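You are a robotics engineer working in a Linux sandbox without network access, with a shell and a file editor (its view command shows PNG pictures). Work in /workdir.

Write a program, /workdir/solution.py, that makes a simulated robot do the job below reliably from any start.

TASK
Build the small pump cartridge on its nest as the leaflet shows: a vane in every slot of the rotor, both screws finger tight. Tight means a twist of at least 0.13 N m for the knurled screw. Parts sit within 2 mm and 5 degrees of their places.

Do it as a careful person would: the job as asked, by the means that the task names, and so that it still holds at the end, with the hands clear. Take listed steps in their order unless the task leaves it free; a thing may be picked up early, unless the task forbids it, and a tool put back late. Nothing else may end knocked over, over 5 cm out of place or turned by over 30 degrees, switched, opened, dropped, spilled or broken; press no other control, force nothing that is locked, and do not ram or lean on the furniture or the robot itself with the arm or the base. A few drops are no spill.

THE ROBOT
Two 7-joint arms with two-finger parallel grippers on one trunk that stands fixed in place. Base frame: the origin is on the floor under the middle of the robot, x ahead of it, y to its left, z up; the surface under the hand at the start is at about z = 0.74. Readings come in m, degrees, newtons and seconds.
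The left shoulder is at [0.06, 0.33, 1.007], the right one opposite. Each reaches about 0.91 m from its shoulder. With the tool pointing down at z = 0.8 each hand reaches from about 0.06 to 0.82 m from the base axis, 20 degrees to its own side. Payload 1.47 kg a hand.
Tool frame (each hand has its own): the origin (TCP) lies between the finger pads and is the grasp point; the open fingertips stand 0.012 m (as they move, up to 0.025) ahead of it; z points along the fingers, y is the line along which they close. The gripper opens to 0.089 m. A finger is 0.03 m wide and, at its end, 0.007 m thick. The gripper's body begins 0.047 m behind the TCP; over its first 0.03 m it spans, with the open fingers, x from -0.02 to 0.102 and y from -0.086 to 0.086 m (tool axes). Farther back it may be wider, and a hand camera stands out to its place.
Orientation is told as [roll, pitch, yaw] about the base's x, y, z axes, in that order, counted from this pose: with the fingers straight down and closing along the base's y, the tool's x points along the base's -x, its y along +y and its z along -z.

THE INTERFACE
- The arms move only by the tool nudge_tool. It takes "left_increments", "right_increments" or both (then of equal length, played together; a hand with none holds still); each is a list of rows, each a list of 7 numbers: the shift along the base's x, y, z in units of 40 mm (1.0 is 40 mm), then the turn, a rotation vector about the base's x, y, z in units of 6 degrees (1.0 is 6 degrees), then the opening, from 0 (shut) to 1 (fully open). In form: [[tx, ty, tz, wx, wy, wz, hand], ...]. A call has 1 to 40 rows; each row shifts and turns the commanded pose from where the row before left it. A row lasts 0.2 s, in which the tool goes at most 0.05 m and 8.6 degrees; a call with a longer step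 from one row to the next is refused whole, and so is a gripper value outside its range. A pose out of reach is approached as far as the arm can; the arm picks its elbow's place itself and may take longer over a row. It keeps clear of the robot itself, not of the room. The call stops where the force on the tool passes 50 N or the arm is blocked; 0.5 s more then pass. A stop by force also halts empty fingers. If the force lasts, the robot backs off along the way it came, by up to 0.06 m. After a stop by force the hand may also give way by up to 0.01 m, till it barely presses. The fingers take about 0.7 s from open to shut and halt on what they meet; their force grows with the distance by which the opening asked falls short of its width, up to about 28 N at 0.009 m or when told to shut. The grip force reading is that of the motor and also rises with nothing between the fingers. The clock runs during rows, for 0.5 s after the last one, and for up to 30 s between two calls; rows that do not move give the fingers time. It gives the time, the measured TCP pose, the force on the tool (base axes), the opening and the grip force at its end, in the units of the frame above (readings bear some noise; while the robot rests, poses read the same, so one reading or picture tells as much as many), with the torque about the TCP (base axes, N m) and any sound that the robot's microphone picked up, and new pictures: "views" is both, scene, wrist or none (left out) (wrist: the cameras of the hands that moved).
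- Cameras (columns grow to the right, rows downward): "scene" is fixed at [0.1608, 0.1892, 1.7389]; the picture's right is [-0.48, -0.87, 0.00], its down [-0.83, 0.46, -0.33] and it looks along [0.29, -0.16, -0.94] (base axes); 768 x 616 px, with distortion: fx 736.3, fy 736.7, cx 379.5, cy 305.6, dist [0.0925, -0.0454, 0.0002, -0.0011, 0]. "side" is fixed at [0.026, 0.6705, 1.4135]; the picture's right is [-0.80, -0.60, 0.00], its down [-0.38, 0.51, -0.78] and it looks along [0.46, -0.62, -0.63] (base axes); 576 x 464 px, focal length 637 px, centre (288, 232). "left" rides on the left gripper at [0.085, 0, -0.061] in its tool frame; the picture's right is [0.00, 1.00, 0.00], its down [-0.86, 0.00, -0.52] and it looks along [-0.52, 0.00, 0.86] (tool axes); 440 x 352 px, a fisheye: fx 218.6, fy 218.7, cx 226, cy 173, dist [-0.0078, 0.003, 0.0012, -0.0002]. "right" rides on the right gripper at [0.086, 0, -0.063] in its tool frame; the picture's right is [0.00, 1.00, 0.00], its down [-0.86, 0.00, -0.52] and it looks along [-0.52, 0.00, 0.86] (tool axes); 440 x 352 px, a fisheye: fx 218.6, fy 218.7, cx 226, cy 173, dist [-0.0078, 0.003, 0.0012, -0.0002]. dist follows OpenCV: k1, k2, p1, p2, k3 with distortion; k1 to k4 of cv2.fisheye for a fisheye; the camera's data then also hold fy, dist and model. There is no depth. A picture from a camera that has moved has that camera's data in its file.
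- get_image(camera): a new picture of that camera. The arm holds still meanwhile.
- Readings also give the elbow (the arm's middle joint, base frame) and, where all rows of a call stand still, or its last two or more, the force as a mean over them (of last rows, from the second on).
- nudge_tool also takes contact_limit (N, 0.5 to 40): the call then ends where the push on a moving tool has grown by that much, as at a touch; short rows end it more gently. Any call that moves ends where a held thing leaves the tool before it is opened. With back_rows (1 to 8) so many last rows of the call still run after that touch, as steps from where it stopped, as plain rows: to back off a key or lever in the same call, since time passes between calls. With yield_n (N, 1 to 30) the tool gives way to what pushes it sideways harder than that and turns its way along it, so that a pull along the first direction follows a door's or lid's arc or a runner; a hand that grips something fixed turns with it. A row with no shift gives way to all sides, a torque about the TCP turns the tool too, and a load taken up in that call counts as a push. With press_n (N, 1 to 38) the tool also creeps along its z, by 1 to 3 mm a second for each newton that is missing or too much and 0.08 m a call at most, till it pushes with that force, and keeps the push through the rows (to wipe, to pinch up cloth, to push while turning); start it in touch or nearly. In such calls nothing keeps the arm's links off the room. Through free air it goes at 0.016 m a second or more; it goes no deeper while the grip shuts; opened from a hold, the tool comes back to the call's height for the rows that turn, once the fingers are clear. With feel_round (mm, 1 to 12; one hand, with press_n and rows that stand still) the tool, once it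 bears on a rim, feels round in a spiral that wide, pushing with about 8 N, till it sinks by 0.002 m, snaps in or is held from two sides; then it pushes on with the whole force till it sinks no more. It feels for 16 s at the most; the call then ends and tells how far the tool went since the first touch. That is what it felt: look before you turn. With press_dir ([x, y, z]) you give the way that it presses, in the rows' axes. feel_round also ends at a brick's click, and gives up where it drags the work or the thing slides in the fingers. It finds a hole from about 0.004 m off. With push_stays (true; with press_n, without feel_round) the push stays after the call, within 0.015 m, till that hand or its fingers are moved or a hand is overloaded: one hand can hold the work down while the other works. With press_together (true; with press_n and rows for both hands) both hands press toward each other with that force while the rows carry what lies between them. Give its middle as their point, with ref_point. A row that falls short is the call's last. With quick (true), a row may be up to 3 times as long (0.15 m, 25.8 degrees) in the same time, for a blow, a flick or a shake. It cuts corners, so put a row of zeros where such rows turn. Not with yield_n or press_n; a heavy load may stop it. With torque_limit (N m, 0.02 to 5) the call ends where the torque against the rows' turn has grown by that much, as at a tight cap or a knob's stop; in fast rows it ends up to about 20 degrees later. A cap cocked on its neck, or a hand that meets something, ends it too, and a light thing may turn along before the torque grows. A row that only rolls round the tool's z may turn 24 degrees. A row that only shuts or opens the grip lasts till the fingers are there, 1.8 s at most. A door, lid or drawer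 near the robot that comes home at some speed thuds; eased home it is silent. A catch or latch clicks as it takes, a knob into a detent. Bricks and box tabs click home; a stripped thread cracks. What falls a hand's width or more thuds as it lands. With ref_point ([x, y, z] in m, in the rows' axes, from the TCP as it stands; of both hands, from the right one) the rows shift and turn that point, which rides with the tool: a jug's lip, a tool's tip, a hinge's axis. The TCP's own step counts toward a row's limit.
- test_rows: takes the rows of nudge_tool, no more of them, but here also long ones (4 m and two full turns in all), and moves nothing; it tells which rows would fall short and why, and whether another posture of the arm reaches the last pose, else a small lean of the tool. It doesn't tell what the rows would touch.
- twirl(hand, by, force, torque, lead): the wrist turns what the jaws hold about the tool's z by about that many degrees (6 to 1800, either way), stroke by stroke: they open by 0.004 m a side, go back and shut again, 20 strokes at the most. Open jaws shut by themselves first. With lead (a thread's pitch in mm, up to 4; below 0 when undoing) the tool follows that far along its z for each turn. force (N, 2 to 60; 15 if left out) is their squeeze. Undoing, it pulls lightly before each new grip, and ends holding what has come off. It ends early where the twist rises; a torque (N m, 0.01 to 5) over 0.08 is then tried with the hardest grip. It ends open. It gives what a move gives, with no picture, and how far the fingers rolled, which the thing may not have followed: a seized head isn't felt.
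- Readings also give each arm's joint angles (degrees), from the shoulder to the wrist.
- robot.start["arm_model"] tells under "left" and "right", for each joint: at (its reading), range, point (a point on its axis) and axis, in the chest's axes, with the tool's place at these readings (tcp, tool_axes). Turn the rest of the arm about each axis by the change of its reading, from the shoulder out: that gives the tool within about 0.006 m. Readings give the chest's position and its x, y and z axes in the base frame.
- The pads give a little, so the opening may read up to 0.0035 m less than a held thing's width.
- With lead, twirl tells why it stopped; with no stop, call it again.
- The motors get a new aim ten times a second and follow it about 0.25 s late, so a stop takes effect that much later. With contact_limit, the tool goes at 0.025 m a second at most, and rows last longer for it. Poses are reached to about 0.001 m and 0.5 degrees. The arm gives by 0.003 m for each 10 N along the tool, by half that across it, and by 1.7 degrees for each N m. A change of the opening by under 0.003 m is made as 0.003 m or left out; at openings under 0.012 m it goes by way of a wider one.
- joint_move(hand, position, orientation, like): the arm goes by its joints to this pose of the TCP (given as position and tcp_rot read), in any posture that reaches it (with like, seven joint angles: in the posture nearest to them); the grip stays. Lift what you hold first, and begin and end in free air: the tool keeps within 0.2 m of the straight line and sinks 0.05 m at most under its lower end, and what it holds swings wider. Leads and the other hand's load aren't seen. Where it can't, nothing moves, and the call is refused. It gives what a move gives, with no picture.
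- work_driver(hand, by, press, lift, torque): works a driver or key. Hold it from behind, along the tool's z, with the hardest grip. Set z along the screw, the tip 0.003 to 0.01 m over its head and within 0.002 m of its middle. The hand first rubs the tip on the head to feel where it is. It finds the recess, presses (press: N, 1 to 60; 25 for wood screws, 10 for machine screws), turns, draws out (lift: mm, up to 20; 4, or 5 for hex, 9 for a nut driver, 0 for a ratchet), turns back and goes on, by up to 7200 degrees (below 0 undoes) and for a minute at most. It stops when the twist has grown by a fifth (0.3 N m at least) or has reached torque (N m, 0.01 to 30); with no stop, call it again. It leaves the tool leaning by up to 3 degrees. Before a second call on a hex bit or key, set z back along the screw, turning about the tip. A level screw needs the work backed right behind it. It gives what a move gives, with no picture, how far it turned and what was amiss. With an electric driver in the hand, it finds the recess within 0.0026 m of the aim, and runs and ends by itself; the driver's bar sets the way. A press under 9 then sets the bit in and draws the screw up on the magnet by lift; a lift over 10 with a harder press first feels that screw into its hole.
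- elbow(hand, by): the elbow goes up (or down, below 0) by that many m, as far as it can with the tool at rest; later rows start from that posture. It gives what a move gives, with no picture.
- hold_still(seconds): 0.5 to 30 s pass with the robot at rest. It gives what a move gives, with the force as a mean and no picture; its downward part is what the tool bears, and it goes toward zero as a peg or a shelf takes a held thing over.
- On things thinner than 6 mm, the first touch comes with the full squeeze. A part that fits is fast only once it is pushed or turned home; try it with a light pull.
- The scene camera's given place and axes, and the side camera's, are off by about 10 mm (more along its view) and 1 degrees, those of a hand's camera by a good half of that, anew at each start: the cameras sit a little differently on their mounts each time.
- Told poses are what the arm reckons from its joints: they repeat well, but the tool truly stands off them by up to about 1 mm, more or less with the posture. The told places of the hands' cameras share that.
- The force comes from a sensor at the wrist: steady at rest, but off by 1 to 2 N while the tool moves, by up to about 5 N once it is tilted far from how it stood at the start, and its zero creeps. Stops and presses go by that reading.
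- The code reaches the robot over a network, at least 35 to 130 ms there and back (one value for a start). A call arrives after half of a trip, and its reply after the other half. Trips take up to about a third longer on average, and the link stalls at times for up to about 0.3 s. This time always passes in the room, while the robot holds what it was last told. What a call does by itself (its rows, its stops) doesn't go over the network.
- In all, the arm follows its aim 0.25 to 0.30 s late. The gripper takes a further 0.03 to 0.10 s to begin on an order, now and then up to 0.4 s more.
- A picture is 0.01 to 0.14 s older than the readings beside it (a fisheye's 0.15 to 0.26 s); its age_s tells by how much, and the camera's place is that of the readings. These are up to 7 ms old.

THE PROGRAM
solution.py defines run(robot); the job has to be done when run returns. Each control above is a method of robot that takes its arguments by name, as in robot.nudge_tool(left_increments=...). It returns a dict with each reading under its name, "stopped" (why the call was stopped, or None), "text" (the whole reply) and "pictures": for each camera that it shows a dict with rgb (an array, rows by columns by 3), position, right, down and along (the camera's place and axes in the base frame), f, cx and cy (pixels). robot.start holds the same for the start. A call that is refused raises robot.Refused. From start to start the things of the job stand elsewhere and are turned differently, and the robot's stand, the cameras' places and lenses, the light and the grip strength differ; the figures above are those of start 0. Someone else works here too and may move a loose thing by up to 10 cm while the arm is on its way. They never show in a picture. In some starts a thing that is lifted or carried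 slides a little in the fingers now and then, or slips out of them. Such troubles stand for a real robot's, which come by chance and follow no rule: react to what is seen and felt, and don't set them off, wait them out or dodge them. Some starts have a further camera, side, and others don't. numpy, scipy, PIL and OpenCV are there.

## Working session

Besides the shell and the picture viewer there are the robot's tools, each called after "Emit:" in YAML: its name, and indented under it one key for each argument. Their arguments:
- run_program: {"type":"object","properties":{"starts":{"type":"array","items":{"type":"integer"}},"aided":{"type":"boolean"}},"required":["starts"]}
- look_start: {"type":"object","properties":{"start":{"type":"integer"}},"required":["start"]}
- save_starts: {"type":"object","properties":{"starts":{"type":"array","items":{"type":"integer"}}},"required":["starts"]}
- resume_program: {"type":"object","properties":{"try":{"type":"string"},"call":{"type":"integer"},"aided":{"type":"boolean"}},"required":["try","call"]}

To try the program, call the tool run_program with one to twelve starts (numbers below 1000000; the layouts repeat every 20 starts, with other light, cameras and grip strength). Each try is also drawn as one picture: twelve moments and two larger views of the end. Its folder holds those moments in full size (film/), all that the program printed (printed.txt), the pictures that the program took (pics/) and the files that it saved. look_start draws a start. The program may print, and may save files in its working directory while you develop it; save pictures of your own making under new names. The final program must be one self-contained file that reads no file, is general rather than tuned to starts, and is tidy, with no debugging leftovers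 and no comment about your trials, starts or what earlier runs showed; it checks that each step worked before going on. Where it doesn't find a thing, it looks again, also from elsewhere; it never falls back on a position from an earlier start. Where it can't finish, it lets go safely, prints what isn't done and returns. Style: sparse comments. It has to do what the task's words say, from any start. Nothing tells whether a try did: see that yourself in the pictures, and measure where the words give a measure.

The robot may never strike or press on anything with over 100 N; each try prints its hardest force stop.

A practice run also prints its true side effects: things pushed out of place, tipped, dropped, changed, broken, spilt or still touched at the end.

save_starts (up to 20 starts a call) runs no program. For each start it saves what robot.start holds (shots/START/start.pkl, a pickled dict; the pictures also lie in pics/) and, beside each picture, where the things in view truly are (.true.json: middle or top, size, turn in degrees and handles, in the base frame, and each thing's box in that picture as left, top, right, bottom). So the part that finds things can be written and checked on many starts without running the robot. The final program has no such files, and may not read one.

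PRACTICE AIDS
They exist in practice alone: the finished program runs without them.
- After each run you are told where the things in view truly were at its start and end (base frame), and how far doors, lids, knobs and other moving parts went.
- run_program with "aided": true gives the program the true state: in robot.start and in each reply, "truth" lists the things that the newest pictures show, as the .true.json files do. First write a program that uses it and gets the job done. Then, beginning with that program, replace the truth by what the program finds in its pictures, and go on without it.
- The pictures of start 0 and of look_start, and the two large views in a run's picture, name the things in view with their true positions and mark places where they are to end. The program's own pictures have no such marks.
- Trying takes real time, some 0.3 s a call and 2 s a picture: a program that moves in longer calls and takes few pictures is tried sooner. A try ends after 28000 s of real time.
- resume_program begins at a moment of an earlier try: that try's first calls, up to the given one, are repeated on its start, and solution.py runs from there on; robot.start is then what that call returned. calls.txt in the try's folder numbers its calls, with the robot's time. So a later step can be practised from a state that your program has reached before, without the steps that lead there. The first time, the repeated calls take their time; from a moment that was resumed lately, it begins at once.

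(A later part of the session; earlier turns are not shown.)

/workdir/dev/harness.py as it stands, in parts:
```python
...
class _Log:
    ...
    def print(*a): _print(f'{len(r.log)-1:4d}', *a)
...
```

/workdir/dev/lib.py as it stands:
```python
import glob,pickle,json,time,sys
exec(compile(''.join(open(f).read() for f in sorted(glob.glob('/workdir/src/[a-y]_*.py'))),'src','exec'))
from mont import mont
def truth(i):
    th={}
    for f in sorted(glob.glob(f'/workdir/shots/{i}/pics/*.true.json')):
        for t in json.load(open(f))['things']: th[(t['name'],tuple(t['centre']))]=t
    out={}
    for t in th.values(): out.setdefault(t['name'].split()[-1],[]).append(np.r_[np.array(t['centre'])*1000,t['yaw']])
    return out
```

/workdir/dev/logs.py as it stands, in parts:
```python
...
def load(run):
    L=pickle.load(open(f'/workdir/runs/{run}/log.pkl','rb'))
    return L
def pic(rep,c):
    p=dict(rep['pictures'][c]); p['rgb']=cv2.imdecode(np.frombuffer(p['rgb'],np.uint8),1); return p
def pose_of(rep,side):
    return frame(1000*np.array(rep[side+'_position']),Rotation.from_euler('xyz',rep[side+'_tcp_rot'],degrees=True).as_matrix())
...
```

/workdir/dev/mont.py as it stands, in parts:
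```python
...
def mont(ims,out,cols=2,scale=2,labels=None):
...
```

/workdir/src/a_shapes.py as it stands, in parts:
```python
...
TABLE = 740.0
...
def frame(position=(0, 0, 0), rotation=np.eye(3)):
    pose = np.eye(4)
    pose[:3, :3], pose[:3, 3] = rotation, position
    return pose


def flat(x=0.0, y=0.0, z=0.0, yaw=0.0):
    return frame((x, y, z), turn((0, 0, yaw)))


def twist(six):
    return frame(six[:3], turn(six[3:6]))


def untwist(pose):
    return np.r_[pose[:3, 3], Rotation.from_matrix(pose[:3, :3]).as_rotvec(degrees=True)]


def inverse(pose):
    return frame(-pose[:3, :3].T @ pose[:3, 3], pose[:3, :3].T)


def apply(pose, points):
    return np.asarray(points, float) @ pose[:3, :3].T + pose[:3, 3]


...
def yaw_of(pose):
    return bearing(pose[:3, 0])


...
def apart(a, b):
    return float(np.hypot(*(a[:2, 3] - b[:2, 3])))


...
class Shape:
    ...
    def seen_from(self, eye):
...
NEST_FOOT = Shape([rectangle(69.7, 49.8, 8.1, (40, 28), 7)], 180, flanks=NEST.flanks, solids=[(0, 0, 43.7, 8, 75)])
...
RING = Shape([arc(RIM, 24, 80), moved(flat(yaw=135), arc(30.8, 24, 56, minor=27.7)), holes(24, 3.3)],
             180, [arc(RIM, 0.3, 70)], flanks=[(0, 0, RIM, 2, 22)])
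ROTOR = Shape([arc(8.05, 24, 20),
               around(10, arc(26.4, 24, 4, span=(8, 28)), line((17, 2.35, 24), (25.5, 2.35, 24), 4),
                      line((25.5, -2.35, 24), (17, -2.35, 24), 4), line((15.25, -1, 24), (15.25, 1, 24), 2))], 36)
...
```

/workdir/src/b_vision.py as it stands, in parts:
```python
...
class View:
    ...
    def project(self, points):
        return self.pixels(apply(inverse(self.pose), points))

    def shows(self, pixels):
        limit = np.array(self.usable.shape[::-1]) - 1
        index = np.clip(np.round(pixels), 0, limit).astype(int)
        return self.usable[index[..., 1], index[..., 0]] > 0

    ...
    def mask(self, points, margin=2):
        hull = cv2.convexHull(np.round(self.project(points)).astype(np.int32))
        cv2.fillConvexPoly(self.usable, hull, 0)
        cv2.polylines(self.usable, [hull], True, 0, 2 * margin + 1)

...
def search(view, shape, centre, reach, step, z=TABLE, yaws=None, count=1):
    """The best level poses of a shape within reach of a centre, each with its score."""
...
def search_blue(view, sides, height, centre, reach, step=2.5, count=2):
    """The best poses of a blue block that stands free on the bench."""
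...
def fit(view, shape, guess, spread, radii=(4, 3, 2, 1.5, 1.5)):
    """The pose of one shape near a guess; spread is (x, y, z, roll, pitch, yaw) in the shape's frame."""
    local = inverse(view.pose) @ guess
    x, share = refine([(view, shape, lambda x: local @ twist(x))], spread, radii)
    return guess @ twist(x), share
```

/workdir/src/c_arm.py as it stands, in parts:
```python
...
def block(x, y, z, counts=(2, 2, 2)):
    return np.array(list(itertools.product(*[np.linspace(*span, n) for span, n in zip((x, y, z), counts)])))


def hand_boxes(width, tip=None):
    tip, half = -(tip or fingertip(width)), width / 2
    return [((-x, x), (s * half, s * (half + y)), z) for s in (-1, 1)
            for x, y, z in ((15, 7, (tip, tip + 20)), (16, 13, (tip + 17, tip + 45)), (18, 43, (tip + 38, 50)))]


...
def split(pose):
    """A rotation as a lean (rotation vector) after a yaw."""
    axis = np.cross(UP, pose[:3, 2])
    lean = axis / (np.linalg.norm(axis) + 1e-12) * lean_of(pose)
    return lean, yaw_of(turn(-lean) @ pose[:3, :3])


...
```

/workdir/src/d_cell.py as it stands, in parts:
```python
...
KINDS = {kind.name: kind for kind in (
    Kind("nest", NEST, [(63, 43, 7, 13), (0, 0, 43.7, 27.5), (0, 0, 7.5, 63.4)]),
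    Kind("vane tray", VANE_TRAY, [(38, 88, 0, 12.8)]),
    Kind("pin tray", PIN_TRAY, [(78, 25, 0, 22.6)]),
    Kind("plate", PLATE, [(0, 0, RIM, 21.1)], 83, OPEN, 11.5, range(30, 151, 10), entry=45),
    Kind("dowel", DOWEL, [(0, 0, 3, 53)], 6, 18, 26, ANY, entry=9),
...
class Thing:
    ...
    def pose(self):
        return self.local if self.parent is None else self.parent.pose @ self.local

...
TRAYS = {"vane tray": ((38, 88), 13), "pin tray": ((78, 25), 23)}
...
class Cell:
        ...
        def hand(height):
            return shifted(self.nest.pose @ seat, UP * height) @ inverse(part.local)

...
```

```bash
cd /workdir/dev; cat >> logs.py <<'E'
import re
def mounts(run,L):
    out={}; nests={}
    for line in open(f'/workdir/runs/{run}/printed.txt'):
        m=re.match(r'\s*(\d+) mount \[(.*?)\] nest \[(.*?)\]',line)
        if m:
            side=L[int(m[1])][1]['camera']; x=np.array(m[2].split(),float)
            out[side]=inverse(pose_of(L[0][2],side))@View(pic(L[0][2],side)).told@twist(x); n=np.array(m[3].split(),float); nests[side]=flat(n[0],n[1],TABLE,n[2])
    return out,nests
def view_at(L,i,M):
    side=L[i][1]['camera']; j=i
    while side+'_position' not in L[j][2]: j-=1
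    h=pose_of(L[j][2],side); v=View(pic(L[i][2],side),h@M[side]); v.hand=h; v.side=side; v.width=1000*L[j][2][side+'_gripper_width']; v.reply=L[j][2]
    for box in hand_boxes(v.width): v.mask(apply(h,block(*box)),1)
    v.mask(apply(h,block((-40,40),(-50,50),(46,55),(2,5,2))))
    return v
def draw(v,shape,pose,scale=3,colour=(0,255,0),im=None):
    if im is None: im=cv2.resize(np.clip(v.rgb[...,::-1],0,255).astype(np.uint8),None,fx=scale,fy=scale,interpolation=cv2.INTER_CUBIC)
    e=shape.seen_from(apply(inverse(pose),v.pose[:3,3])); p=v.project(apply(pose,e[:,:3])); p=p[v.shows(p)]
    for q in (p+0.5)*scale-0.5: cv2.circle(im,(int(round(q[0])),int(round(q[1]))),1,colour,-1)
    return im
E
cat > a1.py <<'E'
from logs import *
for run,lo,hi in (('009_start15',130,465),('009_start14',155,394)):
    L=load(run); M,N=mounts(run,L); print(run,{s:untwist(n)[[0,1,5]] for s,n in N.items()})
    for i in range(lo,hi):
        if L[i][0]!='get_image': continue
        v=view_at(L,i,M); n=N[v.side]
        if apart(v.hand,n)>40: continue
        out=[]
        for sh,z in ((ROTOR,40),(RING,40),(NEST_FOOT,0)):
            p,s=fit(v,sh,n@flat(z=z),(1,1,.02,.02,.02,2),(3,2,1.5,1.5))
            d=apply(frame(rotation=v.hand[:3,:3].T),p[:3,3]-n[:3,3]); u=untwist(inverse(n)@p)
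            out.append(f'{s:.2f} n({u[0]:5.2f},{u[1]:5.2f}) h({d[0]:5.2f},{d[1]:5.2f}) {u[5]:5.1f}')
        t=[t['yaw'] for t in v.reply['truth'] if 'rotor' in t['name']]
        print(i,f'z{v.hand[2,3]:4.0f} yaw{yaw_of(v.hand):5.0f} w{v.width:3.0f}',' | '.join(out),t)
E
python3 a1.py
```

```text
009_start15 {'right': array([649.7 ,  99.67,  90.13]), 'left': array([649.72, 100.54,  89.99])}
132 z 865 yaw  180 w 65 0.88 n( 0.26,-0.82) h(-1.45,-0.47)   0.1 | 0.75 n( 0.24,-0.60) h(-1.23,-0.45)   0.5 | 0.87 n( 0.16,-0.46) h(-0.46,-0.16)  -0.7 [-54.0]
143 z 853 yaw  126 w  4 0.77 n(-0.48,-0.54) h(-0.84,-0.15)   0.0 | 0.61 n(-0.34,-0.28) h(-0.58,-0.02)  -0.9 | 0.99 n(-0.34, 0.13) h(-0.20, 0.31)   0.1 [-54.0]
147 z 830 yaw  126 w  4 0.75 n(-0.55,-0.60) h(-0.94,-0.16)  -0.0 | 0.73 n(-0.43,-0.30) h(-0.66, 0.01)  -0.4 | 0.90 n(-0.26,-0.06) h(-0.24, 0.10)   0.2 [-54.0]
150 z 869 yaw  126 w 14 0.79 n(-0.20,-0.32) h(-0.49,-0.14)  -0.1 | 0.71 n(-0.23,-0.32) h(-0.51,-0.12)  -0.6 | 0.90 n(-0.07, 0.26) h( 0.10, 0.25)  -0.0 [-54.0]
159 z 853 yaw   54 w  4 0.90 n( 0.80,-0.83) h( 1.28,-0.34)  -0.4 | 0.82 n( 0.88,-1.16) h( 1.53,-0.57)   0.2 | 0.80 n( 0.06,-0.32) h( 0.24,-0.23)   0.4 [-54.0]
164 z 838 yaw   54 w  4 0.97 n(-0.05,-0.23) h( 0.23,-0.35)  -0.1 | 0.76 n(-0.01,-0.33) h( 0.33,-0.41)  -0.5 | 0.83 n( 0.35, 0.18) h( 0.18, 0.35)   0.3 [-54.0]
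166 z 853 yaw   54 w  4 0.88 n(-0.02, 0.06) h( 0.09,-0.10)  -0.2 | 0.76 n( 0.13,-0.04) h( 0.27,-0.09)  -0.1 | 0.80 n(-0.45, 0.55) h(-0.69, 0.18)   0.1 [-54.0]
173 z 830 yaw   54 w  4 0.89 n( 0.04,-0.09) h( 0.22,-0.19)  -0.0 | 0.76 n( 0.16,-0.08) h( 0.32,-0.11)   0.2 | 0.71 n( 0.49, 0.39) h( 0.16, 0.60)   0.3 [-54.0]
176 z 868 yaw   54 w 14 0.93 n(-0.20,-0.01) h(-0.02,-0.27)  -0.1 | 0.80 n(-0.04, 0.02) h( 0.10,-0.14)  -0.0 | 0.84 n(-0.71, 0.61) h(-0.94, 0.09)   0.1 [-54.0]
185 z 853 yaw -126 w  4 0.80 n( 0.77,-0.82) h(-1.17, 0.36)  -0.8 | 0.82 n( 0.18,-0.61) h(-0.58, 0.53)   0.1 | 0.83 n( 0.69, 0.21) h(-0.43,-0.57)  -0.2 [-54.0]
190 z 830 yaw -126 w  4 0.62 n( 0.53,-0.88) h(-1.01, 0.54)  -0.1 | 0.69 n( 0.31,-0.95) h(-0.88, 0.73)   0.0 | 0.86 n( 0.74,-0.07) h(-0.64,-0.37)  -0.2 [-54.0]
193 z 868 yaw -126 w 14 0.92 n( 0.55,-0.86) h(-1.02, 0.52)  -0.1 | 0.83 n( 0.47,-0.51) h(-0.75, 0.28)  -0.1 | 0.88 n( 0.73, 0.35) h(-0.39,-0.71)  -0.2 [-54.0]
202 z 854 yaw  126 w  4 0.70 n(-0.71,-0.91) h(-1.04,-0.32)  -0.1 | 0.70 n(-0.19,-0.01) h(-0.09, 0.10)  -0.0 | 0.89 n(-0.88,-0.37) h(-0.93, 0.21)   0.1 [-54.0]
208 z 830 yaw  126 w  4 0.85 n(-0.73,-0.54) h(-0.84,-0.01)   0.1 | 0.66 n(-0.14,-0.59) h(-0.39,-0.39)  -0.5 | 0.88 n(-0.85,-0.81) h(-1.16,-0.16)   0.1 [-54.0]
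211 z 869 yaw  126 w 14 0.78 n(-0.66,-0.79) h(-0.93,-0.25)   0.4 | 0.70 n(-0.31,-0.47) h(-0.45,-0.20)  -0.2 | 0.92 n(-0.76,-0.50) h(-0.92, 0.04)   0.1 [-54.0]
221 z 853 yaw   90 w  4 0.78 n(-0.32,-0.09) h(-0.25,-0.02)   0.2 | 0.72 n(-0.19,-0.01) h(-0.12, 0.06)   0.1 | 0.81 n( 0.74, 0.02) h( 0.74, 0.02)   0.1 [-54.0]
231 z 838 yaw   90 w  4 0.80 n(-0.61,-0.21) h(-0.54,-0.15)  -0.7 | 0.77 n(-0.20,-0.29) h(-0.13,-0.23)  -0.5 | 0.95 n( 0.03, 0.02) h( 0.03, 0.02)   0.1 [-55.0]
233 z 853 yaw   90 w  4 0.81 n(-0.41,-0.16) h(-0.34,-0.09)  -0.8 | 0.67 n(-0.30,-0.07) h(-0.23,-0.00)  -0.1 | 0.86 n( 0.57, 0.09) h( 0.57, 0.10)  -0.3 [-55.0]
239 z 838 yaw   90 w  4 0.81 n(-0.70,-0.14) h(-0.63,-0.07)  -1.4 | 0.70 n(-0.25,-0.16) h(-0.18,-0.09)  -0.3 | 0.92 n( 0.75, 0.12) h( 0.75, 0.12)   0.2 [-56.0]
241 z 853 yaw   90 w  4 0.79 n(-0.70,-0.26) h(-0.62,-0.19)  -1.5 | 0.67 n(-0.43,-0.29) h(-0.36,-0.22)   0.1 | 0.80 n( 0.57,-0.09) h( 0.57,-0.09)  -0.2 [-56.0]
247 z 838 yaw   90 w  4 0.80 n(-0.79, 0.05) h(-0.72, 0.12)  -1.9 | 0.75 n(-0.44,-0.05) h(-0.37, 0.02)  -0.1 | 0.88 n( 0.59, 0.25) h( 0.59, 0.25)   0.3 [-56.0]
249 z 853 yaw   90 w  4 0.83 n(-0.56,-0.09) h(-0.49,-0.01)  -2.3 | 0.67 n(-0.39,-0.12) h(-0.32,-0.05)  -0.2 | 0.86 n( 0.71, 0.10) h( 0.71, 0.09)   0.0 [-56.0]
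257 z 830 yaw   90 w  4 0.81 n(-0.87,-0.10) h(-0.80,-0.03)  -2.1 | 0.73 n(-0.41,-0.12) h(-0.34,-0.05)  -0.6 | 0.90 n( 0.42, 0.08) h( 0.42, 0.08)   0.1 [-56.0]
260 z 868 yaw   90 w 14 0.84 n(-0.54,-0.33) h(-0.47,-0.26)  -2.4 | 0.69 n(-0.22,-0.42) h(-0.15,-0.35)  -0.3 | 0.99 n(-0.09,-0.04) h(-0.09,-0.04)   0.1 [-56.0]
269 z 853 yaw   89 w  4 0.89 n(-1.09, 0.04) h(-1.02, 0.09)  -1.8 | 0.67 n(-0.34,-0.34) h(-0.26,-0.27)  -0.3 | 0.95 n( 0.12,-0.04) h( 0.12,-0.04)  -0.0 [-56.0]
278 z 838 yaw   89 w  4 0.81 n(-0.81,-0.03) h(-0.67, 0.03)  -2.4 | 0.67 n(-0.05,-0.41) h( 0.10,-0.34)   0.4 | 0.94 n( 0.18,-0.08) h( 0.18,-0.08)  -0.1 [-56.0]
280 z 853 yaw   89 w  4 0.85 n(-0.89, 0.21) h(-0.83, 0.20)  -2.0 | 0.69 n(-0.09,-0.07) h(-0.02,-0.07)  -0.4 | 0.95 n( 0.42, 0.28) h( 0.41, 0.29)  -0.1 [-56.0]
285 z 838 yaw   89 w  4 0.60 n(-0.68,-0.08) h(-0.54,-0.01)  -1.5 | 0.69 n(-0.01,-0.36) h( 0.13,-0.29)  -0.4 | 0.98 n( 0.16,-0.10) h( 0.16,-0.10)  -0.1 [-56.0]
287 z 852 yaw   89 w  4 0.93 n(-1.19,-0.19) h(-1.12,-0.20)  -2.0 | 0.73 n(-0.51,-0.56) h(-0.43,-0.56)  -0.6 | 0.98 n( 0.06,-0.23) h( 0.07,-0.23)  -0.1 [-56.0]
293 z 838 yaw   90 w  4 0.79 n(-0.88,-0.20) h(-0.81,-0.34)  -2.2 | 0.69 n(-0.05,-0.62) h( 0.03,-0.76)  -0.3 | 0.93 n( 0.08,-0.35) h( 0.08,-0.35)  -0.1 [-56.0]
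295 z 852 yaw   90 w  4 0.93 n(-1.14,-0.19) h(-1.14,-0.34)  -2.0 | 0.67 n(-0.32,-0.46) h(-0.32,-0.60)  -0.5 | 0.98 n( 0.17,-0.19) h( 0.17,-0.19)   0.1 [-56.0]
300 z 838 yaw   90 w  4 0.79 n(-0.95, 0.06) h(-0.88,-0.02)  -2.1 | 0.72 n(-0.25,-0.37) h(-0.18,-0.44)   0.0 | 0.97 n(-0.00,-0.10) h(-0.00,-0.10)  -0.1 [-56.0]
302 z 853 yaw   90 w  4 0.81 n(-0.68, 0.21) h(-0.61, 0.14)  -1.8 | 0.72 n( 0.03,-0.17) h( 0.10,-0.24)  -0.5 | 0.99 n( 0.47, 0.03) h( 0.47, 0.03)  -0.2 [-56.0]
305 z 891 yaw   90 w 14 0.75 n(-0.40,-0.37) h(-0.33,-0.45)  -2.3 | 0.76 n(-0.14,-0.37) h(-0.07,-0.44)  -0.3 | 0.94 n(-1.17, 0.06) h(-1.17, 0.05)   0.1 [-56.0]
314 z 853 yaw   18 w  4 0.73 n( 0.13,-0.16) h( 0.12, 0.14)  -2.3 | 0.73 n( 0.36,-0.20) h( 0.23, 0.36)   0.5 | 0.97 n( 0.01, 0.17) h(-0.16, 0.06)   0.1 [-56.0]
325 z 838 yaw   18 w  4 0.60 n( 0.30,-0.23) h( 0.24, 0.28)  -2.1 | 0.73 n( 0.29,-0.06) h( 0.08, 0.33)   0.6 | 0.96 n(-0.01, 0.12) h(-0.12, 0.03)   0.2 [-56.0]
327 z 854 yaw   18 w  4 0.80 n( 0.12, 0.24) h(-0.26, 0.26)  -1.8 | 0.75 n( 0.34, 0.27) h(-0.22, 0.48)  -0.6 | 0.99 n( 0.01, 0.46) h(-0.43, 0.15)   0.1 [-56.0]
336 z 838 yaw   19 w  4 0.61 n( 0.08, 0.02) h(-0.06, 0.15)  -1.6 | 0.69 n( 0.26, 0.29) h(-0.26, 0.41)   0.2 | 0.98 n( 0.07, 0.32) h(-0.28, 0.17)   0.3 [-56.0]
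338 z 853 yaw   19 w  4 0.76 n( 0.20, 0.05) h(-0.05, 0.28)  -2.1 | 0.69 n( 0.33, 0.13) h(-0.09, 0.42)   0.4 | 0.95 n( 0.06, 0.39) h(-0.35, 0.18)   0.2 [-56.0]
349 z 839 yaw   19 w  4 0.61 n( 0.15,-0.15) h( 0.12, 0.17)  -1.6 | 0.75 n( 0.28, 0.13) h(-0.10, 0.37)  -0.4 | 0.97 n( 0.05, 0.22) h(-0.20, 0.12)   0.2 [-56.0]
351 z 854 yaw   19 w  4 0.76 n(-0.08, 0.17) h(-0.26, 0.05)  -2.0 | 0.74 n( 0.16, 0.26) h(-0.27, 0.31)   0.5 | 0.96 n(-0.24, 0.47) h(-0.52,-0.08)   0.2 [-56.0]
361 z 839 yaw   18 w  4 0.54 n( 0.07,-0.22) h( 0.30, 0.06)  -1.2 | 0.74 n( 0.12, 0.12) h(-0.01, 0.23)   0.1 | 0.99 n(-0.23, 0.42) h(-0.47,-0.09)   0.3 [-56.0]
363 z 853 yaw   18 w  4 0.78 n( 0.09, 0.07) h( 0.10, 0.18)  -2.3 | 0.75 n( 0.37, 0.07) h( 0.18, 0.44)  -0.4 | 0.99 n(-0.05, 0.36) h(-0.36, 0.07)   0.1 [-56.0]
366 z 892 yaw   18 w 14 0.91 n( 0.08, 0.00) h( 0.16, 0.15)  -2.2 | 0.77 n( 0.13, 0.23) h(-0.04, 0.27)   0.5 | 0.95 n(-0.07, 0.11) h(-0.12,-0.03)   0.1 [-56.0]
379 z 854 yaw  163 w  4 0.74 n(-0.28,-1.00) h(-0.90,-0.10)  -2.5 | 0.73 n(-0.20,-0.67) h(-0.55,-0.08)  -0.7 | 0.95 n( 0.00,-0.12) h(-0.11,-0.04)  -0.6 [-56.0]
387 z 838 yaw  162 w  4 0.68 n(-0.27,-1.05) h(-0.94,-0.13)  -2.5 | 0.73 n(-0.14,-0.48) h(-0.36,-0.09)   0.7 | 0.90 n( 0.01,-0.06) h(-0.06,-0.02)  -0.6 [-56.0]
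389 z 853 yaw  162 w  4 0.72 n(-0.32,-1.01) h(-0.92,-0.08)  -2.4 | 0.72 n(-0.14,-0.60) h(-0.47,-0.12)   0.4 | 0.93 n(-0.00,-0.12) h(-0.11,-0.04)  -0.5 [-56.0]
394 z 838 yaw  162 w  4 0.68 n(-0.34,-1.06) h(-0.97,-0.07)  -2.4 | 0.69 n(-0.20,-0.47) h(-0.37,-0.02)   0.9 | 0.89 n(-0.07,-0.17) h(-0.18, 0.02)  -0.6 [-56.0]
396 z 854 yaw  162 w  4 0.74 n(-0.15,-1.14) h(-0.99,-0.27)  -2.4 | 0.73 n( 0.02,-0.75) h(-0.57,-0.32)  -0.6 | 0.94 n( 0.16,-0.29) h(-0.23,-0.24)  -0.5 [-56.0]
401 z 838 yaw  162 w  4 0.68 n(-0.25,-1.27) h(-1.15,-0.23)  -2.5 | 0.70 n(-0.20,-0.75) h(-0.64,-0.11)   0.5 | 0.89 n(-0.04,-0.27) h(-0.27,-0.05)  -0.5 [-56.0]
403 z 853 yaw  162 w  4 0.72 n(-0.27,-1.04) h(-0.93,-0.14)  -2.4 | 0.73 n(-0.18,-0.45) h(-0.34,-0.04)   0.6 | 0.92 n(-0.01,-0.12) h(-0.12,-0.03)  -0.5 [-56.0]
413 z 830 yaw  162 w  4 0.65 n(-0.54,-1.34) h(-1.16, 0.02)  -2.6 | 0.67 n(-0.47,-0.66) h(-0.50, 0.16)   0.7 | 0.91 n(-0.28,-0.30) h(-0.38, 0.17)  -0.5 [-56.0]
416 z 868 yaw  162 w 14 0.81 n(-0.18,-0.87) h(-0.95,-0.17)  -2.3 | 0.72 n(-0.25,-0.34) h(-0.47, 0.06)  -0.6 | 0.93 n(-0.03,-0.15) h(-0.16,-0.02)  -0.6 [-56.0]
427 z 854 yaw  162 w  4 0.76 n(-0.27,-0.82) h(-5.24,-0.07)  -2.2 | 0.66 n(-0.14,-0.43) h(-4.83,-0.07)   0.5 | 0.84 n(-0.10,-0.27) h(-0.28, 0.01)  -0.5 [-56.0]
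433 z 830 yaw  162 w  4 0.70 n( 0.32,-0.73) h(-4.84,-0.60)  -0.6 | 0.66 n(-0.11,-0.34) h(-4.61,-0.07)   0.9 | 0.87 n( 0.10,-0.05) h(-0.01,-0.11)  -0.2 [-54.0]
436 z 868 yaw  162 w 14 0.77 n( 0.09,-0.61) h(-4.80,-0.35)  -0.2 | 0.65 n(-0.30,-0.47) h(-4.79, 0.07)   0.8 | 0.80 n(-0.13,-0.45) h(-0.46,-0.02)  -0.8 [-54.0]
445 z 854 yaw -163 w  4 0.79 n( 0.24,-0.44) h(-4.60,-0.03)  -0.2 | 0.71 n( 0.03,-0.34) h(-4.44, 0.14)   0.1 | 1.00 n(-0.11, 0.39) h( 0.40,-0.01)  -0.1 [-54.0]
454 z 840 yaw -163 w  4 0.80 n( 0.42,-0.85) h(-5.18, 0.05)  -0.1 | 0.73 n( 0.31,-0.74) h(-5.04, 0.13)   0.3 | 1.00 n( 0.18,-0.03) h(-0.08,-0.16)   0.1 [-54.0]
456 z 854 yaw -163 w  4 0.78 n( 0.42,-0.82) h(-5.15, 0.05)  -0.2 | 0.75 n( 0.23,-0.62) h(-4.91, 0.17)   0.2 | 1.00 n( 0.11, 0.18) h( 0.14,-0.16)   0.0 [-54.0]
461 z 830 yaw -163 w  4 0.85 n( 0.04,-0.74) h(-5.04, 0.26)  -0.6 | 0.68 n( 0.35,-0.94) h(-5.32, 0.02)   0.7 | 1.00 n( 0.29,-0.23) h(-0.31,-0.21)   0.1 [-55.0]
464 z 869 yaw -163 w 14 0.81 n( 0.15,-0.31) h(-4.52,-0.05)  -0.8 | 0.76 n( 0.23,-0.58) h(-4.80,-0.05)  -0.0 | 0.99 n( 0.26, 0.28) h( 0.19,-0.33)  -0.0 [-55.0]
009_start14 {'right': array([650.2 , -50.79,  89.89]), 'left': array([650.23, -50.11,  89.97])}
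157 z 864 yaw    0 w 65 0.90 n( 0.34,-0.04) h(-0.16, 0.13)  -1.7 | 0.73 n( 0.72, 0.35) h(-0.55, 0.51)   0.1 | 0.98 n( 0.21,-0.54) h( 0.55, 0.21)   0.2 [16.0]
171 z 853 yaw  -92 w  4 0.76 n( 0.26, 0.02) h(-0.33,-0.03)  -1.7 | 0.68 n( 0.70, 0.41) h(-0.76,-0.43)   0.3 | 0.80 n(-0.17,-0.14) h( 0.17, 0.14)  -0.7 [16.0]
176 z 829 yaw  -92 w  4 0.76 n(-0.00, 0.01) h(-0.07,-0.08)  -1.2 | 0.68 n( 0.63, 0.37) h(-0.69,-0.45)   0.4 | 0.80 n(-0.57,-0.33) h( 0.56, 0.34)   0.2 [16.0]
179 z 868 yaw  -92 w 14 0.87 n( 0.34, 0.12) h(-0.41,-0.20)  -1.4 | 0.72 n( 0.55, 0.61) h(-0.61,-0.69)   0.3 | 0.75 n(-0.69,-0.40) h( 0.68, 0.42)   0.1 [16.0]
190 z 854 yaw -128 w  4 0.61 n(-0.01, 0.13) h(-0.05,-0.17)  -1.5 | 0.61 n( 0.34, 0.19) h(-0.29,-0.43)   0.5 | 0.89 n( 0.14, 0.29) h( 0.07,-0.31)  -0.1 [16.0]
194 z 829 yaw -128 w  4 0.55 n( 0.38, 0.47) h(-0.15,-0.67)  -1.0 | 0.64 n( 0.71, 0.45) h(-0.42,-0.86)   0.5 | 0.87 n(-0.16, 0.61) h( 0.50,-0.38)  -0.3 [17.0]
197 z 868 yaw -128 w 14 0.73 n( 0.24, 0.20) h(-0.20,-0.37)  -1.7 | 0.72 n( 0.26, 0.26) h(-0.19,-0.43)   0.6 | 0.80 n(-0.36, 0.71) h( 0.72,-0.34)  -0.2 [17.0]
206 z 853 yaw -128 w  4 0.56 n( 0.90,-0.20) h(-0.69,-0.39)  -1.5 | 0.75 n( 0.51, 0.57) h( 0.08,-0.76)   0.4 | 0.85 n( 0.76, 0.34) h(-0.40,-0.73)  -0.1 [17.0]
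210 z 830 yaw -128 w  4 0.64 n(-0.22, 0.37) h( 0.54,-0.16)  -0.8 | 0.73 n( 0.70, 0.84) h( 0.10,-1.09)   0.2 | 0.96 n(-0.25, 0.42) h( 0.45,-0.18)  -0.0 [16.0]
213 z 868 yaw -128 w 14 0.74 n( 0.36, 0.53) h( 0.18,-0.64)  -2.3 | 0.83 n( 0.46, 0.86) h( 0.30,-0.97)   0.4 | 0.86 n( 0.78, 0.58) h(-0.26,-0.94)  -0.0 [16.0]
222 z 853 yaw  -92 w  4 0.75 n(-0.01, 0.38) h(-0.05,-0.59)  -1.5 | 0.79 n( 0.37, 0.78) h(-0.42,-1.00)   0.2 | 0.83 n(-0.19, 0.07) h( 0.19,-0.06)   0.0 [16.0]
232 z 829 yaw  -92 w  4 0.52 n( 0.39,-0.12) h(-0.47,-0.10)  -1.2 | 0.66 n( 0.49, 0.57) h(-0.55,-0.79)   0.4 | 0.88 n(-0.11,-0.04) h( 0.11, 0.04)  -0.0 [16.0]
235 z 868 yaw  -92 w 14 0.90 n( 0.26, 0.54) h(-0.32,-0.75)  -1.7 | 0.85 n( 0.61, 0.57) h(-0.67,-0.80)   0.1 | 0.84 n(-0.05,-0.18) h( 0.05, 0.18)  -0.1 [16.0]
248 z 852 yaw  124 w  4 0.56 n(-0.37, 0.81) h( 0.29, 1.02)  -1.8 | 0.61 n( 0.54, 0.76) h( 1.01, 0.46)   0.2 | 0.84 n( 0.68, 0.14) h( 0.64,-0.27)  -0.0 [16.0]
258 z 829 yaw  124 w  4 0.52 n(-0.06, 0.49) h( 0.36, 0.58)  -2.4 | 0.64 n( 0.75, 0.98) h( 1.31, 0.53)   0.2 | 0.81 n( 0.24, 0.21) h( 0.31, 0.04)   0.2 [15.0]
261 z 867 yaw  124 w 14 0.66 n( 0.05, 0.66) h( 0.55, 0.65)  -2.5 | 0.62 n( 0.46, 0.92) h( 1.03, 0.65)   0.2 | 0.85 n( 0.65, 0.40) h( 0.76,-0.03)  -0.1 [15.0]
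272 z 852 yaw  -56 w  4 0.76 n( 0.41, 0.31) h(-0.38, 0.04)  -2.6 | 0.75 n( 0.57, 0.57) h(-0.65,-0.09)  -0.1 | 0.91 n(-0.67,-0.80) h( 1.01, 0.28)   0.1 [15.0]
279 z 830 yaw  -56 w  4 0.66 n( 0.76, 0.17) h(-0.66, 0.36)  -1.7 | 0.65 n( 0.33,-0.03) h(-0.19, 0.28)   0.4 | 0.82 n(-0.43,-0.74) h( 0.77, 0.37)   0.2 [16.0]
282 z 868 yaw  -56 w 14 0.81 n( 0.51, 0.03) h(-0.37, 0.33)  -1.8 | 0.70 n(-0.08,-0.12) h( 0.21, 0.12)   0.5 | 0.89 n(-0.69,-0.82) h( 1.04, 0.29)   0.2 [16.0]
291 z 855 yaw -164 w  4 0.83 n( 0.36, 0.02) h(-0.22,-0.35)  -1.5 | 0.73 n(-0.06, 0.16) h( 0.03, 0.01)   0.9 | 1.00 n(-0.09, 0.16) h( 0.18, 0.04)   0.0 [16.0]
299 z 831 yaw -164 w  4 0.72 n( 0.20,-0.31) h(-0.49,-0.11)  -2.1 | 0.73 n(-0.04, 0.25) h( 0.11,-0.03)   1.3 | 1.00 n( 0.02,-0.02) h(-0.03,-0.01)   0.0 [15.0]
302 z 869 yaw -164 w 14 0.80 n( 0.11, 0.04) h(-0.13,-0.12)  -2.7 | 0.78 n( 0.29, 0.32) h( 0.09,-0.37)   0.9 | 1.00 n( 0.29, 0.32) h( 0.23,-0.37)   0.0 [15.0]
311 z 853 yaw  160 w  4 0.72 n(-0.06, 0.32) h( 0.42, 0.03)  -2.8 | 0.72 n(-0.04, 0.57) h( 0.66, 0.09)   0.5 | 0.67 n(-0.01,-0.47) h(-0.44,-0.15)  -1.1 [15.0]
316 z 830 yaw  160 w  4 0.69 n(-0.02, 0.67) h( 0.76, 0.10)  -1.2 | 0.63 n( 0.01, 0.64) h( 0.75, 0.07)   0.8 | 0.93 n(-0.03, 0.21) h( 0.18, 0.10)  -0.1 [15.0]
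319 z 868 yaw  160 w 14 0.77 n( 0.10,-0.18) h( 0.00,-0.29)  -2.7 | 0.69 n(-0.08, 0.05) h( 0.16,-0.05)   0.4 | 0.75 n(-0.08,-0.66) h(-0.65,-0.14)  -1.0 [15.0]
328 z 853 yaw -164 w  4 0.72 n( 0.05,-0.11) h(-0.12,-0.02)  -2.5 | 0.68 n(-0.02, 0.22) h( 0.21,-0.05)   0.1 | 1.00 n( 0.08, 0.44) h( 0.40,-0.20)   0.1 [15.0]
333 z 838 yaw -164 w  4 0.63 n( 0.27,-0.35) h(-0.35,-0.16)  -2.4 | 0.78 n( 0.19, 0.34) h( 0.34,-0.28)   0.9 | 1.00 n( 0.10, 0.48) h( 0.43,-0.23)   0.0 [15.0]
335 z 853 yaw -164 w  4 0.75 n( 0.38,-0.46) h(-0.55,-0.24)  -2.5 | 0.80 n( 0.26, 0.18) h( 0.10,-0.30)   1.0 | 0.98 n( 0.23, 0.42) h( 0.34,-0.34)   0.1 [15.0]
346 z 838 yaw -164 w  4 0.63 n( 0.18,-0.62) h(-0.65, 0.01)  -2.4 | 0.73 n( 0.02, 0.11) h( 0.10,-0.05)   1.1 | 0.99 n(-0.05, 0.30) h( 0.30,-0.04)   0.1 [15.0]
348 z 853 yaw -164 w  4 0.78 n( 0.13,-0.50) h(-0.52, 0.02)  -2.5 | 0.74 n(-0.06, 0.05) h( 0.06, 0.05)   0.8 | 0.99 n(-0.06, 0.48) h( 0.47,-0.07)   0.1 [15.0]
359 z 838 yaw -164 w  4 0.67 n( 0.04,-0.46) h(-0.45, 0.09)  -2.2 | 0.72 n(-0.04, 0.29) h( 0.29,-0.04)   1.3 | 1.00 n(-0.05, 0.34) h( 0.34,-0.04)   0.1 [16.0]
361 z 853 yaw -164 w  4 0.74 n( 0.11,-0.45) h(-0.47, 0.02)  -2.2 | 0.76 n( 0.01, 0.21) h( 0.20,-0.07)   1.0 | 0.98 n( 0.00, 0.47) h( 0.45,-0.13)   0.0 [16.0]
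372 z 838 yaw -164 w  4 0.66 n( 0.06,-0.62) h(-0.62, 0.12)  -2.2 | 0.72 n( 0.03, 0.18) h( 0.17,-0.08)   1.0 | 0.99 n(-0.03, 0.23) h( 0.23,-0.03)   0.1 [16.0]
374 z 853 yaw -164 w  4 0.68 n( 0.03,-0.50) h(-0.49, 0.11)  -2.2 | 0.78 n( 0.05, 0.36) h( 0.33,-0.15)   0.9 | 0.99 n(-0.04, 0.47) h( 0.46,-0.09)   0.0 [16.0]
377 z 891 yaw -164 w 14 0.82 n( 0.07,-0.43) h(-0.43, 0.05)  -2.3 | 0.79 n( 0.16, 0.36) h( 0.30,-0.26)   0.6 | 0.95 n(-0.02, 0.73) h( 0.71,-0.19)   0.0 [16.0]
386 z 854 yaw  160 w  4 0.68 n( 0.03,-0.66) h( 3.64,-0.67)  -2.4 | 0.68 n(-0.20, 0.01) h( 4.19,-0.23)   1.0 | 0.81 n(-0.26,-0.40) h(-0.46, 0.11)  -0.7 [16.0]
390 z 832 yaw  160 w  4 0.64 n( 0.40,-0.04) h( 4.48,-0.53)  -0.6 | 0.67 n( 0.14, 0.29) h( 4.71,-0.17)   0.7 | 0.81 n( 0.05, 0.05) h( 0.06,-0.03)  -0.3 [16.0]
393 z 869 yaw  160 w 14 0.78 n(-0.48, 0.06) h( 4.29, 0.33)  -0.4 | 0.69 n(-0.12, 0.22) h( 4.56, 0.05)   0.5 | 0.76 n(-0.18,-0.22) h(-0.26, 0.09)  -0.7 [18.0]
```

```bash
cd /workdir/dev; cat > a2.py <<'E'
from logs import *
for run in ('009_start15','009_start14'):
    L=load(run); M,N=mounts(run,L); D=[];I=[]
    for i in range(4,len(L)):
        if L[i][0]!='get_image' or L[i][1]['camera']=='scene': continue
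        v=view_at(L,i,M); m0=inverse(pose_of(L[0][2],v.side))@View(pic(L[0][2],v.side)).told
        d=untwist(inverse(v.hand)@v.told@inverse(m0)); 
        if v.side==('left' if '15' in run else 'right'): D.append(d); I.append(i)
    D=np.array(D); print(run,D.mean(0),D.std(0)); E=D-D.mean(0)
    for i,e in zip(I,E):
        if np.abs(e[:3]).max()>0.55 or i in(159,164,166,132): print(i,e,L[i][2]['pictures'][L[i][1]['camera']].get('age_s'))
print({k:v for k,v in L[i][2]['pictures']['right'].items() if k!='rgb'} if 'right' in L[i][2]['pictures'] else '', L[I[-1]][2].keys())
E
python3 a2.py
```

```text
009_start15 [-0.79  1.    0.02  0.    0.04 -0.03] [0.65 0.88 0.17 0.03 0.04 0.03]
20 [-0.62  0.64 -0.07 -0.    0.03 -0.02] 0.243
22 [ 1.19  0.53 -0.31 -0.    0.05  0.03] 0.253
24 [ 1.35  0.    0.11  0.05  0.   -0.  ] 0.234
26 [ 0.01  1.   -0.12  0.01 -0.01  0.03] 0.251
28 [-0.7  -0.    0.05 -0.01 -0.05  0.02] 0.233
30 [ 0.19 -1.11  0.39 -0.01  0.02 -0.05] 0.241
32 [ 0.65 -1.12 -0.    0.06 -0.09  0.02] 0.243
34 [ 0.4   1.12 -0.19 -0.02  0.   -0.03] 0.246
43 [ 0.73  1.09 -0.36 -0.01 -0.01  0.  ] 0.23
45 [ 0.66  1.28 -0.01 -0.04  0.05 -0.02] 0.244
52 [ 0.38  0.91  0.08 -0.03  0.02 -0.05] 0.234
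55 [ 0.34  1.07 -0.13 -0.03  0.03 -0.03] 0.229
99 [-0.72  0.18  0.02  0.01 -0.04 -0.04] 0.255
101 [ 1.58 -0.36  0.02 -0.01  0.    0.04] 0.243
107 [ 1.42 -0.45 -0.01  0.01  0.02  0.04] 0.247
109 [ 0.33  1.07  0.06  0.03  0.   -0.02] 0.23
113 [ 0.44  1.33 -0.18 -0.01  0.04 -0.  ] 0.229
116 [ 0.4   1.22  0.03 -0.02  0.03 -0.01] 0.234
118 [ 0.1   0.68  0.04 -0.04  0.05 -0.05] 0.245
123 [-0.18  1.02 -0.14 -0.01  0.04 -0.04] 0.25
125 [-0.01  1.02  0.28  0.    0.05 -0.04] 0.251
129 [-0.4   0.94 -0.11  0.01  0.05 -0.03] 0.245
132 [-0.02  1.1   0.15  0.03  0.05 -0.03] 0.229
134 [-0.4   0.59  0.05 -0.03  0.01 -0.01] 0.256
136 [-0.25  0.65  0.02 -0.05 -0.03 -0.03] 0.237
141 [-0.16  0.88  0.15  0.02  0.01  0.  ] 0.232
143 [-0.75 -0.05  0.15 -0.05  0.01 -0.03] 0.25
150 [-0.83  0.1  -0.12 -0.06  0.06 -0.01] 0.245
152 [ 1.23 -0.94  0.07  0.06 -0.04 -0.01] 0.236
157 [ 0.95 -1.05 -0.03  0.05 -0.04  0.  ] 0.228
159 [-0.11 -1.1  -0.21 -0.02 -0.02  0.02] 0.247
164 [ 0.07 -1.02 -0.06  0.04  0.01  0.01] 0.259
166 [-0.21 -1.29  0.3  -0.01 -0.02  0.02] 0.231
173 [-0.25 -1.07  0.49  0.01 -0.02  0.01] 0.247
176 [ 0.17 -0.76  0.09 -0.02 -0.02  0.02] 0.241
178 [-0.25  1.01  0.02  0.01 -0.   -0.03] 0.231
183 [ 0.09  0.58  0.01  0.01  0.   -0.04] 0.24
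185 [ 0.93  1.07  0.05 -0.    0.04  0.02] 0.235
190 [ 0.9   0.78  0.07 -0.02  0.03  0.02] 0.241
193 [ 1.01  1.03  0.08 -0.    0.03  0.04] 0.259
195 [-0.27  0.96 -0.14  0.02  0.03  0.  ] 0.237
200 [-0.46  1.05 -0.1   0.01  0.01 -0.01] 0.246
202 [-0.8   0.06 -0.11  0.01  0.02 -0.04] 0.241
208 [-0.8   0.21 -0.08  0.02 -0.   -0.04] 0.246
211 [-0.97  0.17 -0.02  0.02  0.02 -0.05] 0.237
213 [ 0.83 -1.04 -0.1   0.09 -0.09  0.02] 0.251
219 [ 1.14 -1.04  0.12  0.05  0.    0.02] 0.228
221 [-0.74 -0.65  0.02 -0.02 -0.    0.05] 0.257
231 [-0.83 -0.6   0.03 -0.04 -0.    0.03] 0.253
233 [-0.74 -0.49  0.12 -0.04 -0.    0.03] 0.259
239 [-0.74 -0.67  0.01 -0.03  0.01  0.03] 0.242
241 [-0.76 -0.6   0.09 -0.05  0.02  0.03] 0.258
247 [-0.35 -0.74  0.2  -0.02  0.01  0.01] 0.255
249 [-0.95 -0.65  0.11 -0.06  0.01  0.03] 0.237
262 [ 0.99 -1.08  0.18  0.05 -0.05  0.01] 0.238
267 [ 1.12 -0.97 -0.18  0.06 -0.07  0.03] 0.237
280 [-0.76 -0.9   0.12  0.02 -0.07  0.06] 0.251
285 [-0.56 -0.27  0.03 -0.03  0.02  0.04] 0.256
287 [-0.57 -0.52  0.02  0.03 -0.07  0.04] 0.239
295 [-0.69 -0.32 -0.06  0.02 -0.05  0.02] 0.236
300 [-0.23 -0.6  -0.17  0.02 -0.01  0.03] 0.235
302 [-0.95 -0.77 -0.29 -0.04  0.01  0.03] 0.241
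305 [-0.56 -0.56  0.09 -0.03  0.02  0.03] 0.259
307 [ 1.04 -0.88  0.35 -0.02 -0.06  0.04] 0.238
312 [ 0.85 -0.89  0.05 -0.01 -0.06  0.04] 0.227
314 [ 0.57 -1.14 -0.07 -0.   -0.01  0.01] 0.255
325 [ 0.49 -1.12  0.05  0.01 -0.02 -0.  ] 0.245
327 [ 0.72 -1.22  0.21 -0.03 -0.06 -0.  ] 0.228
336 [ 0.53 -1.06  0.1   0.01  0.01 -0.02] 0.256
338 [ 0.69 -1.12 -0.03 -0.   -0.04 -0.02] 0.238
349 [ 0.35 -1.1   0.05 -0.02 -0.02 -0.  ] 0.228
351 [ 0.86 -0.99 -0.11 -0.03 -0.05 -0.03] 0.234
361 [ 0.71 -1.24 -0.06 -0.02 -0.08 -0.02] 0.227
363 [ 0.61 -1.32  0.18 -0.03 -0.01 -0.02] 0.232
366 [ 0.76 -1.25  0.11 -0.03 -0.03 -0.03] 0.25
368 [-0.38  0.9   0.14 -0.01 -0.02  0.02] 0.231
377 [-0.08  0.77 -0.12  0.01  0.03 -0.  ] 0.235
379 [-0.47  1.05 -0.07 -0.    0.03 -0.01] 0.253
387 [-0.65  0.9   0.18 -0.02 -0.01 -0.03] 0.25
389 [-0.72  0.69 -0.06 -0.    0.02 -0.04] 0.256
394 [-0.56  0.94  0.18 -0.01 -0.   -0.03] 0.252
396 [-0.25  0.9  -0.17  0.01  0.03 -0.01] 0.234
401 [-0.25  0.75  0.03  0.01  0.03 -0.03] 0.25
403 [-0.39  0.72  0.07  0.02  0.07 -0.02] 0.233
413 [-0.2   0.6  -0.37  0.03  0.03 -0.03] 0.237
416 [-0.38  0.68 -0.04 -0.    0.04 -0.04] 0.232
418 [-0.41  0.77 -0.01  0.02  0.02  0.02] 0.232
425 [-0.58  0.81 -0.43  0.04  0.03 -0.01] 0.234
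427 [-0.37  0.78 -0.2  -0.05  0.01 -0.01] 0.252
433 [-0.65  0.73 -0.21  0.    0.05  0.02] 0.231
438 [-0.19  0.99 -0.19  0.01  0.05  0.01] 0.236
443 [-0.45  1.16  0.19 -0.    0.05  0.02] 0.258
445 [-0.04  1.04 -0.3  -0.05  0.07  0.07] 0.254
454 [ 0.18  1.06 -0.   -0.    0.03 -0.03] 0.243
456 [ 0.1   1.08 -0.22 -0.02  0.04 -0.03] 0.258
461 [ 0.52  1.09  0.37  0.05 -0.02 -0.04] 0.244
464 [ 0.32  0.98 -0.28  0.03 -0.01  0.03] 0.229
466 [ 0.45 -1.38  0.01  0.03  0.01  0.01] 0.247
473 [ 0.14 -1.15  0.05 -0.01 -0.06 -0.05] 0.238
475 [ 0.8  -1.17  0.02  0.06 -0.04 -0.04] 0.229
481 [ 1.01 -1.12  0.11  0.07 -0.    0.01] 0.241
484 [ 0.82 -1.08  0.4   0.05 -0.02  0.04] 0.233
512 [-0.52  0.7  -0.17  0.   -0.01  0.  ] 0.238
515 [ 1.2  -1.03 -0.19  0.01 -0.05 -0.02] 0.228
517 [-0.63 -0.73 -0.04 -0.03 -0.06 -0.05] 0.236
519 [-0.65 -0.83 -0.05  0.01 -0.04  0.  ] 0.24
521 [-0.46 -0.79 -0.07  0.02 -0.03 -0.01] 0.245
543 [-0.33  0.62 -0.19  0.03 -0.03  0.02] 0.259
546 [-0.27 -1.14  0.23  0.02 -0.01  0.03] 0.232
548 [-0.63  0.86  0.26 -0.02 -0.02 -0.  ] 0.237
550 [-0.46  0.56  0.42  0.03  0.    0.03] 0.238
552 [-0.58  0.5  -0.14  0.03  0.04  0.03] 0.233
009_start14 [ 0.7  -0.35 -0.18 -0.02  0.02 -0.07] [0.21 0.31 0.16 0.03 0.04 0.03]
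55 [-0.25  0.59 -0.04 -0.03 -0.    0.04] 0.162
157 [-0.63  0.31  0.13 -0.01 -0.01 -0.02] 0.193
159 [ 0.11 -0.26 -0.01  0.02  0.01  0.04] 0.167
169 [-0.24 -0.59  0.04 -0.05  0.01 -0.05] 0.19
447 [ 0.26 -0.61  0.04 -0.    0.    0.03] 0.179
495 [ 0.02  0.62 -0.08 -0.04 -0.01 -0.05] 0.181
499 [-0.14  0.57 -0.11  0.03 -0.08  0.  ] 0.168
{'position': array([ 0.73, -0.14,  0.96]), 'right': array([-0.73, -0.68, -0.  ]), 'down': array([-0.58,  0.63,  0.52]), 'along': array([-0.35,  0.38, -0.85]), 'f': 218.6, 'cx': 226.0, 'cy': 173.0, 'fy': 218.7, 'dist': array([-0.01,  0.  ,  0.  , -0.  ]), 'model': 'fisheye', 'age_s': 0.19} dict_keys(['stopped', 'text', 'taken', 'truth', 'pictures'])
```

```bash
cd /workdir/dev; cat > a3.py <<'E'
from logs import *
ims=[];lab=[]
for run,i,c,name in (('009_start7',54,(560,-265),'pin tray'),('009_start0',56,None,'pin tray'),('009_start14',53,None,'pin tray'),('009_start15',58,None,'pin tray'),('009_start7',134,None,'vane tray'),('009_start0',166,None,'vane tray')):
    L=load(run); M,N=mounts(run,L); v=view_at(L,i,M); c=apply(v.hand,(-45,0,0))[:2]; sh=KINDS[name].shape
    t0=time.time(); g=search_blue(v,*TRAYS[name],c,130); t1=time.time()-t0
    print(run,[(round(s,2),untwist(p)[[0,1,5]]) for s,p in g],round(t1,2))
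    s,p=search(v,sh,g[0][1][:2,3],8,1.0,yaws=yaw_of(g[0][1])+np.arange(-4,4.1,1))[0]
    for guess in (g[0][1],p):
        q,share=fit(v,sh,guess,(3,3,.05,.02,.02,3)); q2,share2=fit(v,sh,q,(3,3,3,.02,.02,3),(2,1.5,1.5)); print('  ',round(s,2),untwist(guess)[[0,1,5]],untwist(q)[[0,1,5]],round(share,2),untwist(q2)[[0,1,2,5]],round(share2,2))
    ims.append(draw(v,sh,q,2)); lab.append(run)
mont(ims,'../v/a.png',2,1,lab)
E
python3 a3.py; grep -o '"name": "[^"]*"' ../shots/0/pics/000_scene.true.json | sort | uniq -c; python3 -c "
import json;d=json.load(open('/workdir/shots/0/pics/000_scene.true.json'));print(d.keys());print(d['things'][3]);print({k:v for k,v in d.items() if k!='things'})"
```

```text
009_start7 [(0.91, array([ 562.8 , -266.45,   81.  ])), (0.52, array([ 470.3 , -221.45,   75.  ]))] 0.03
   0.76 [ 562.8  -266.45   81.  ] [ 563.7  -265.94   80.37] 0.53 [ 563.87 -267.19  743.51   80.34] 0.82
   0.76 [ 563.8  -265.45   80.  ] [ 563.71 -265.93   80.35] 0.54 [ 563.87 -267.19  743.52   80.35] 0.82
009_start0 [(0.9, array([ 544.99, -204.33,  105.  ])), (0.56, array([422.49, -99.33,  63.  ]))] 0.02
   0.74 [ 544.99 -204.33  105.  ] [ 544.89 -204.69  103.5 ] 0.86 [ 544.74 -204.64  739.46  103.48] 0.88
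   0.74 [ 544.99 -204.33  103.  ] [ 544.89 -204.69  103.5 ] 0.88 [ 544.74 -204.64  739.46  103.48] 0.88
009_start14 [(0.89, array([ 703.08, -236.99,   60.  ])), (0.53, array([ 570.58, -284.49,  102.  ]))] 0.02
   0.8 [ 703.08 -236.99   60.  ] [ 703.58 -236.71   59.61] 0.92 [ 703.55 -237.06  741.11   59.59] 0.83
   0.8 [ 704.08 -235.99   60.  ] [ 703.59 -236.7    59.61] 0.92 [ 703.55 -237.07  741.13   59.59] 0.83
009_start15 [(0.88, array([720.55, -87.04,  57.  ])), (0.5, array([755.55, -37.04,  54.  ]))] 0.02
   0.81 [720.55 -87.04  57.  ] [721.16 -85.7   55.68] 0.95 [721.17 -85.66 739.82  55.68] 0.94
   0.81 [721.55 -85.04  56.  ] [721.17 -85.69  55.68] 0.94 [721.16 -85.67 739.83  55.68] 0.94
009_start7 [(0.97, array([ 447.44, -219.77,  165.  ])), (0.53, array([ 464.94, -162.27,  165.  ]))] 0.02
   0.93 [ 447.44 -219.77  165.  ] [ 448.66 -221.29  165.17] 1.0 [ 448.62 -221.26  739.35  165.17] 1.0
   0.93 [ 448.44 -221.77  165.  ] [ 448.66 -221.31  165.16] 1.0 [ 448.61 -221.27  739.33  165.17] 1.0
009_start0 [(0.96, array([395.38, -92.72, 153.  ])), (0.53, array([425.38, -40.22, 150.  ]))] 0.03
   0.9 [395.38 -92.72 153.  ] [397.08 -93.92 151.74] 0.99 [397.05 -93.91 739.74 151.75] 0.99
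   0.9 [397.38 -93.72 152.  ] [397.09 -93.92 151.75] 0.99 [397.04 -93.91 739.75 151.75] 0.99
      1 "name": "inlet cover"
      1 "name": "outlet plate"
      2 "name": "short dowel"
      1 "name": "slotted rotor"
      1 "name": "small cam ring"
     10 "name": "small vane"
dict_keys(['time_s', 'things'])
{'name': 'small vane', 'centre': [0.412, -0.025, 0.757], 'size': [0.011, 0.004, 0.024], 'yaw': -28.0, 'tilt': 0, 'foot_top_z': [0.745, 0.769], 'box': [430, 313, 434, 324]}
{'time_s': 0.0}
```

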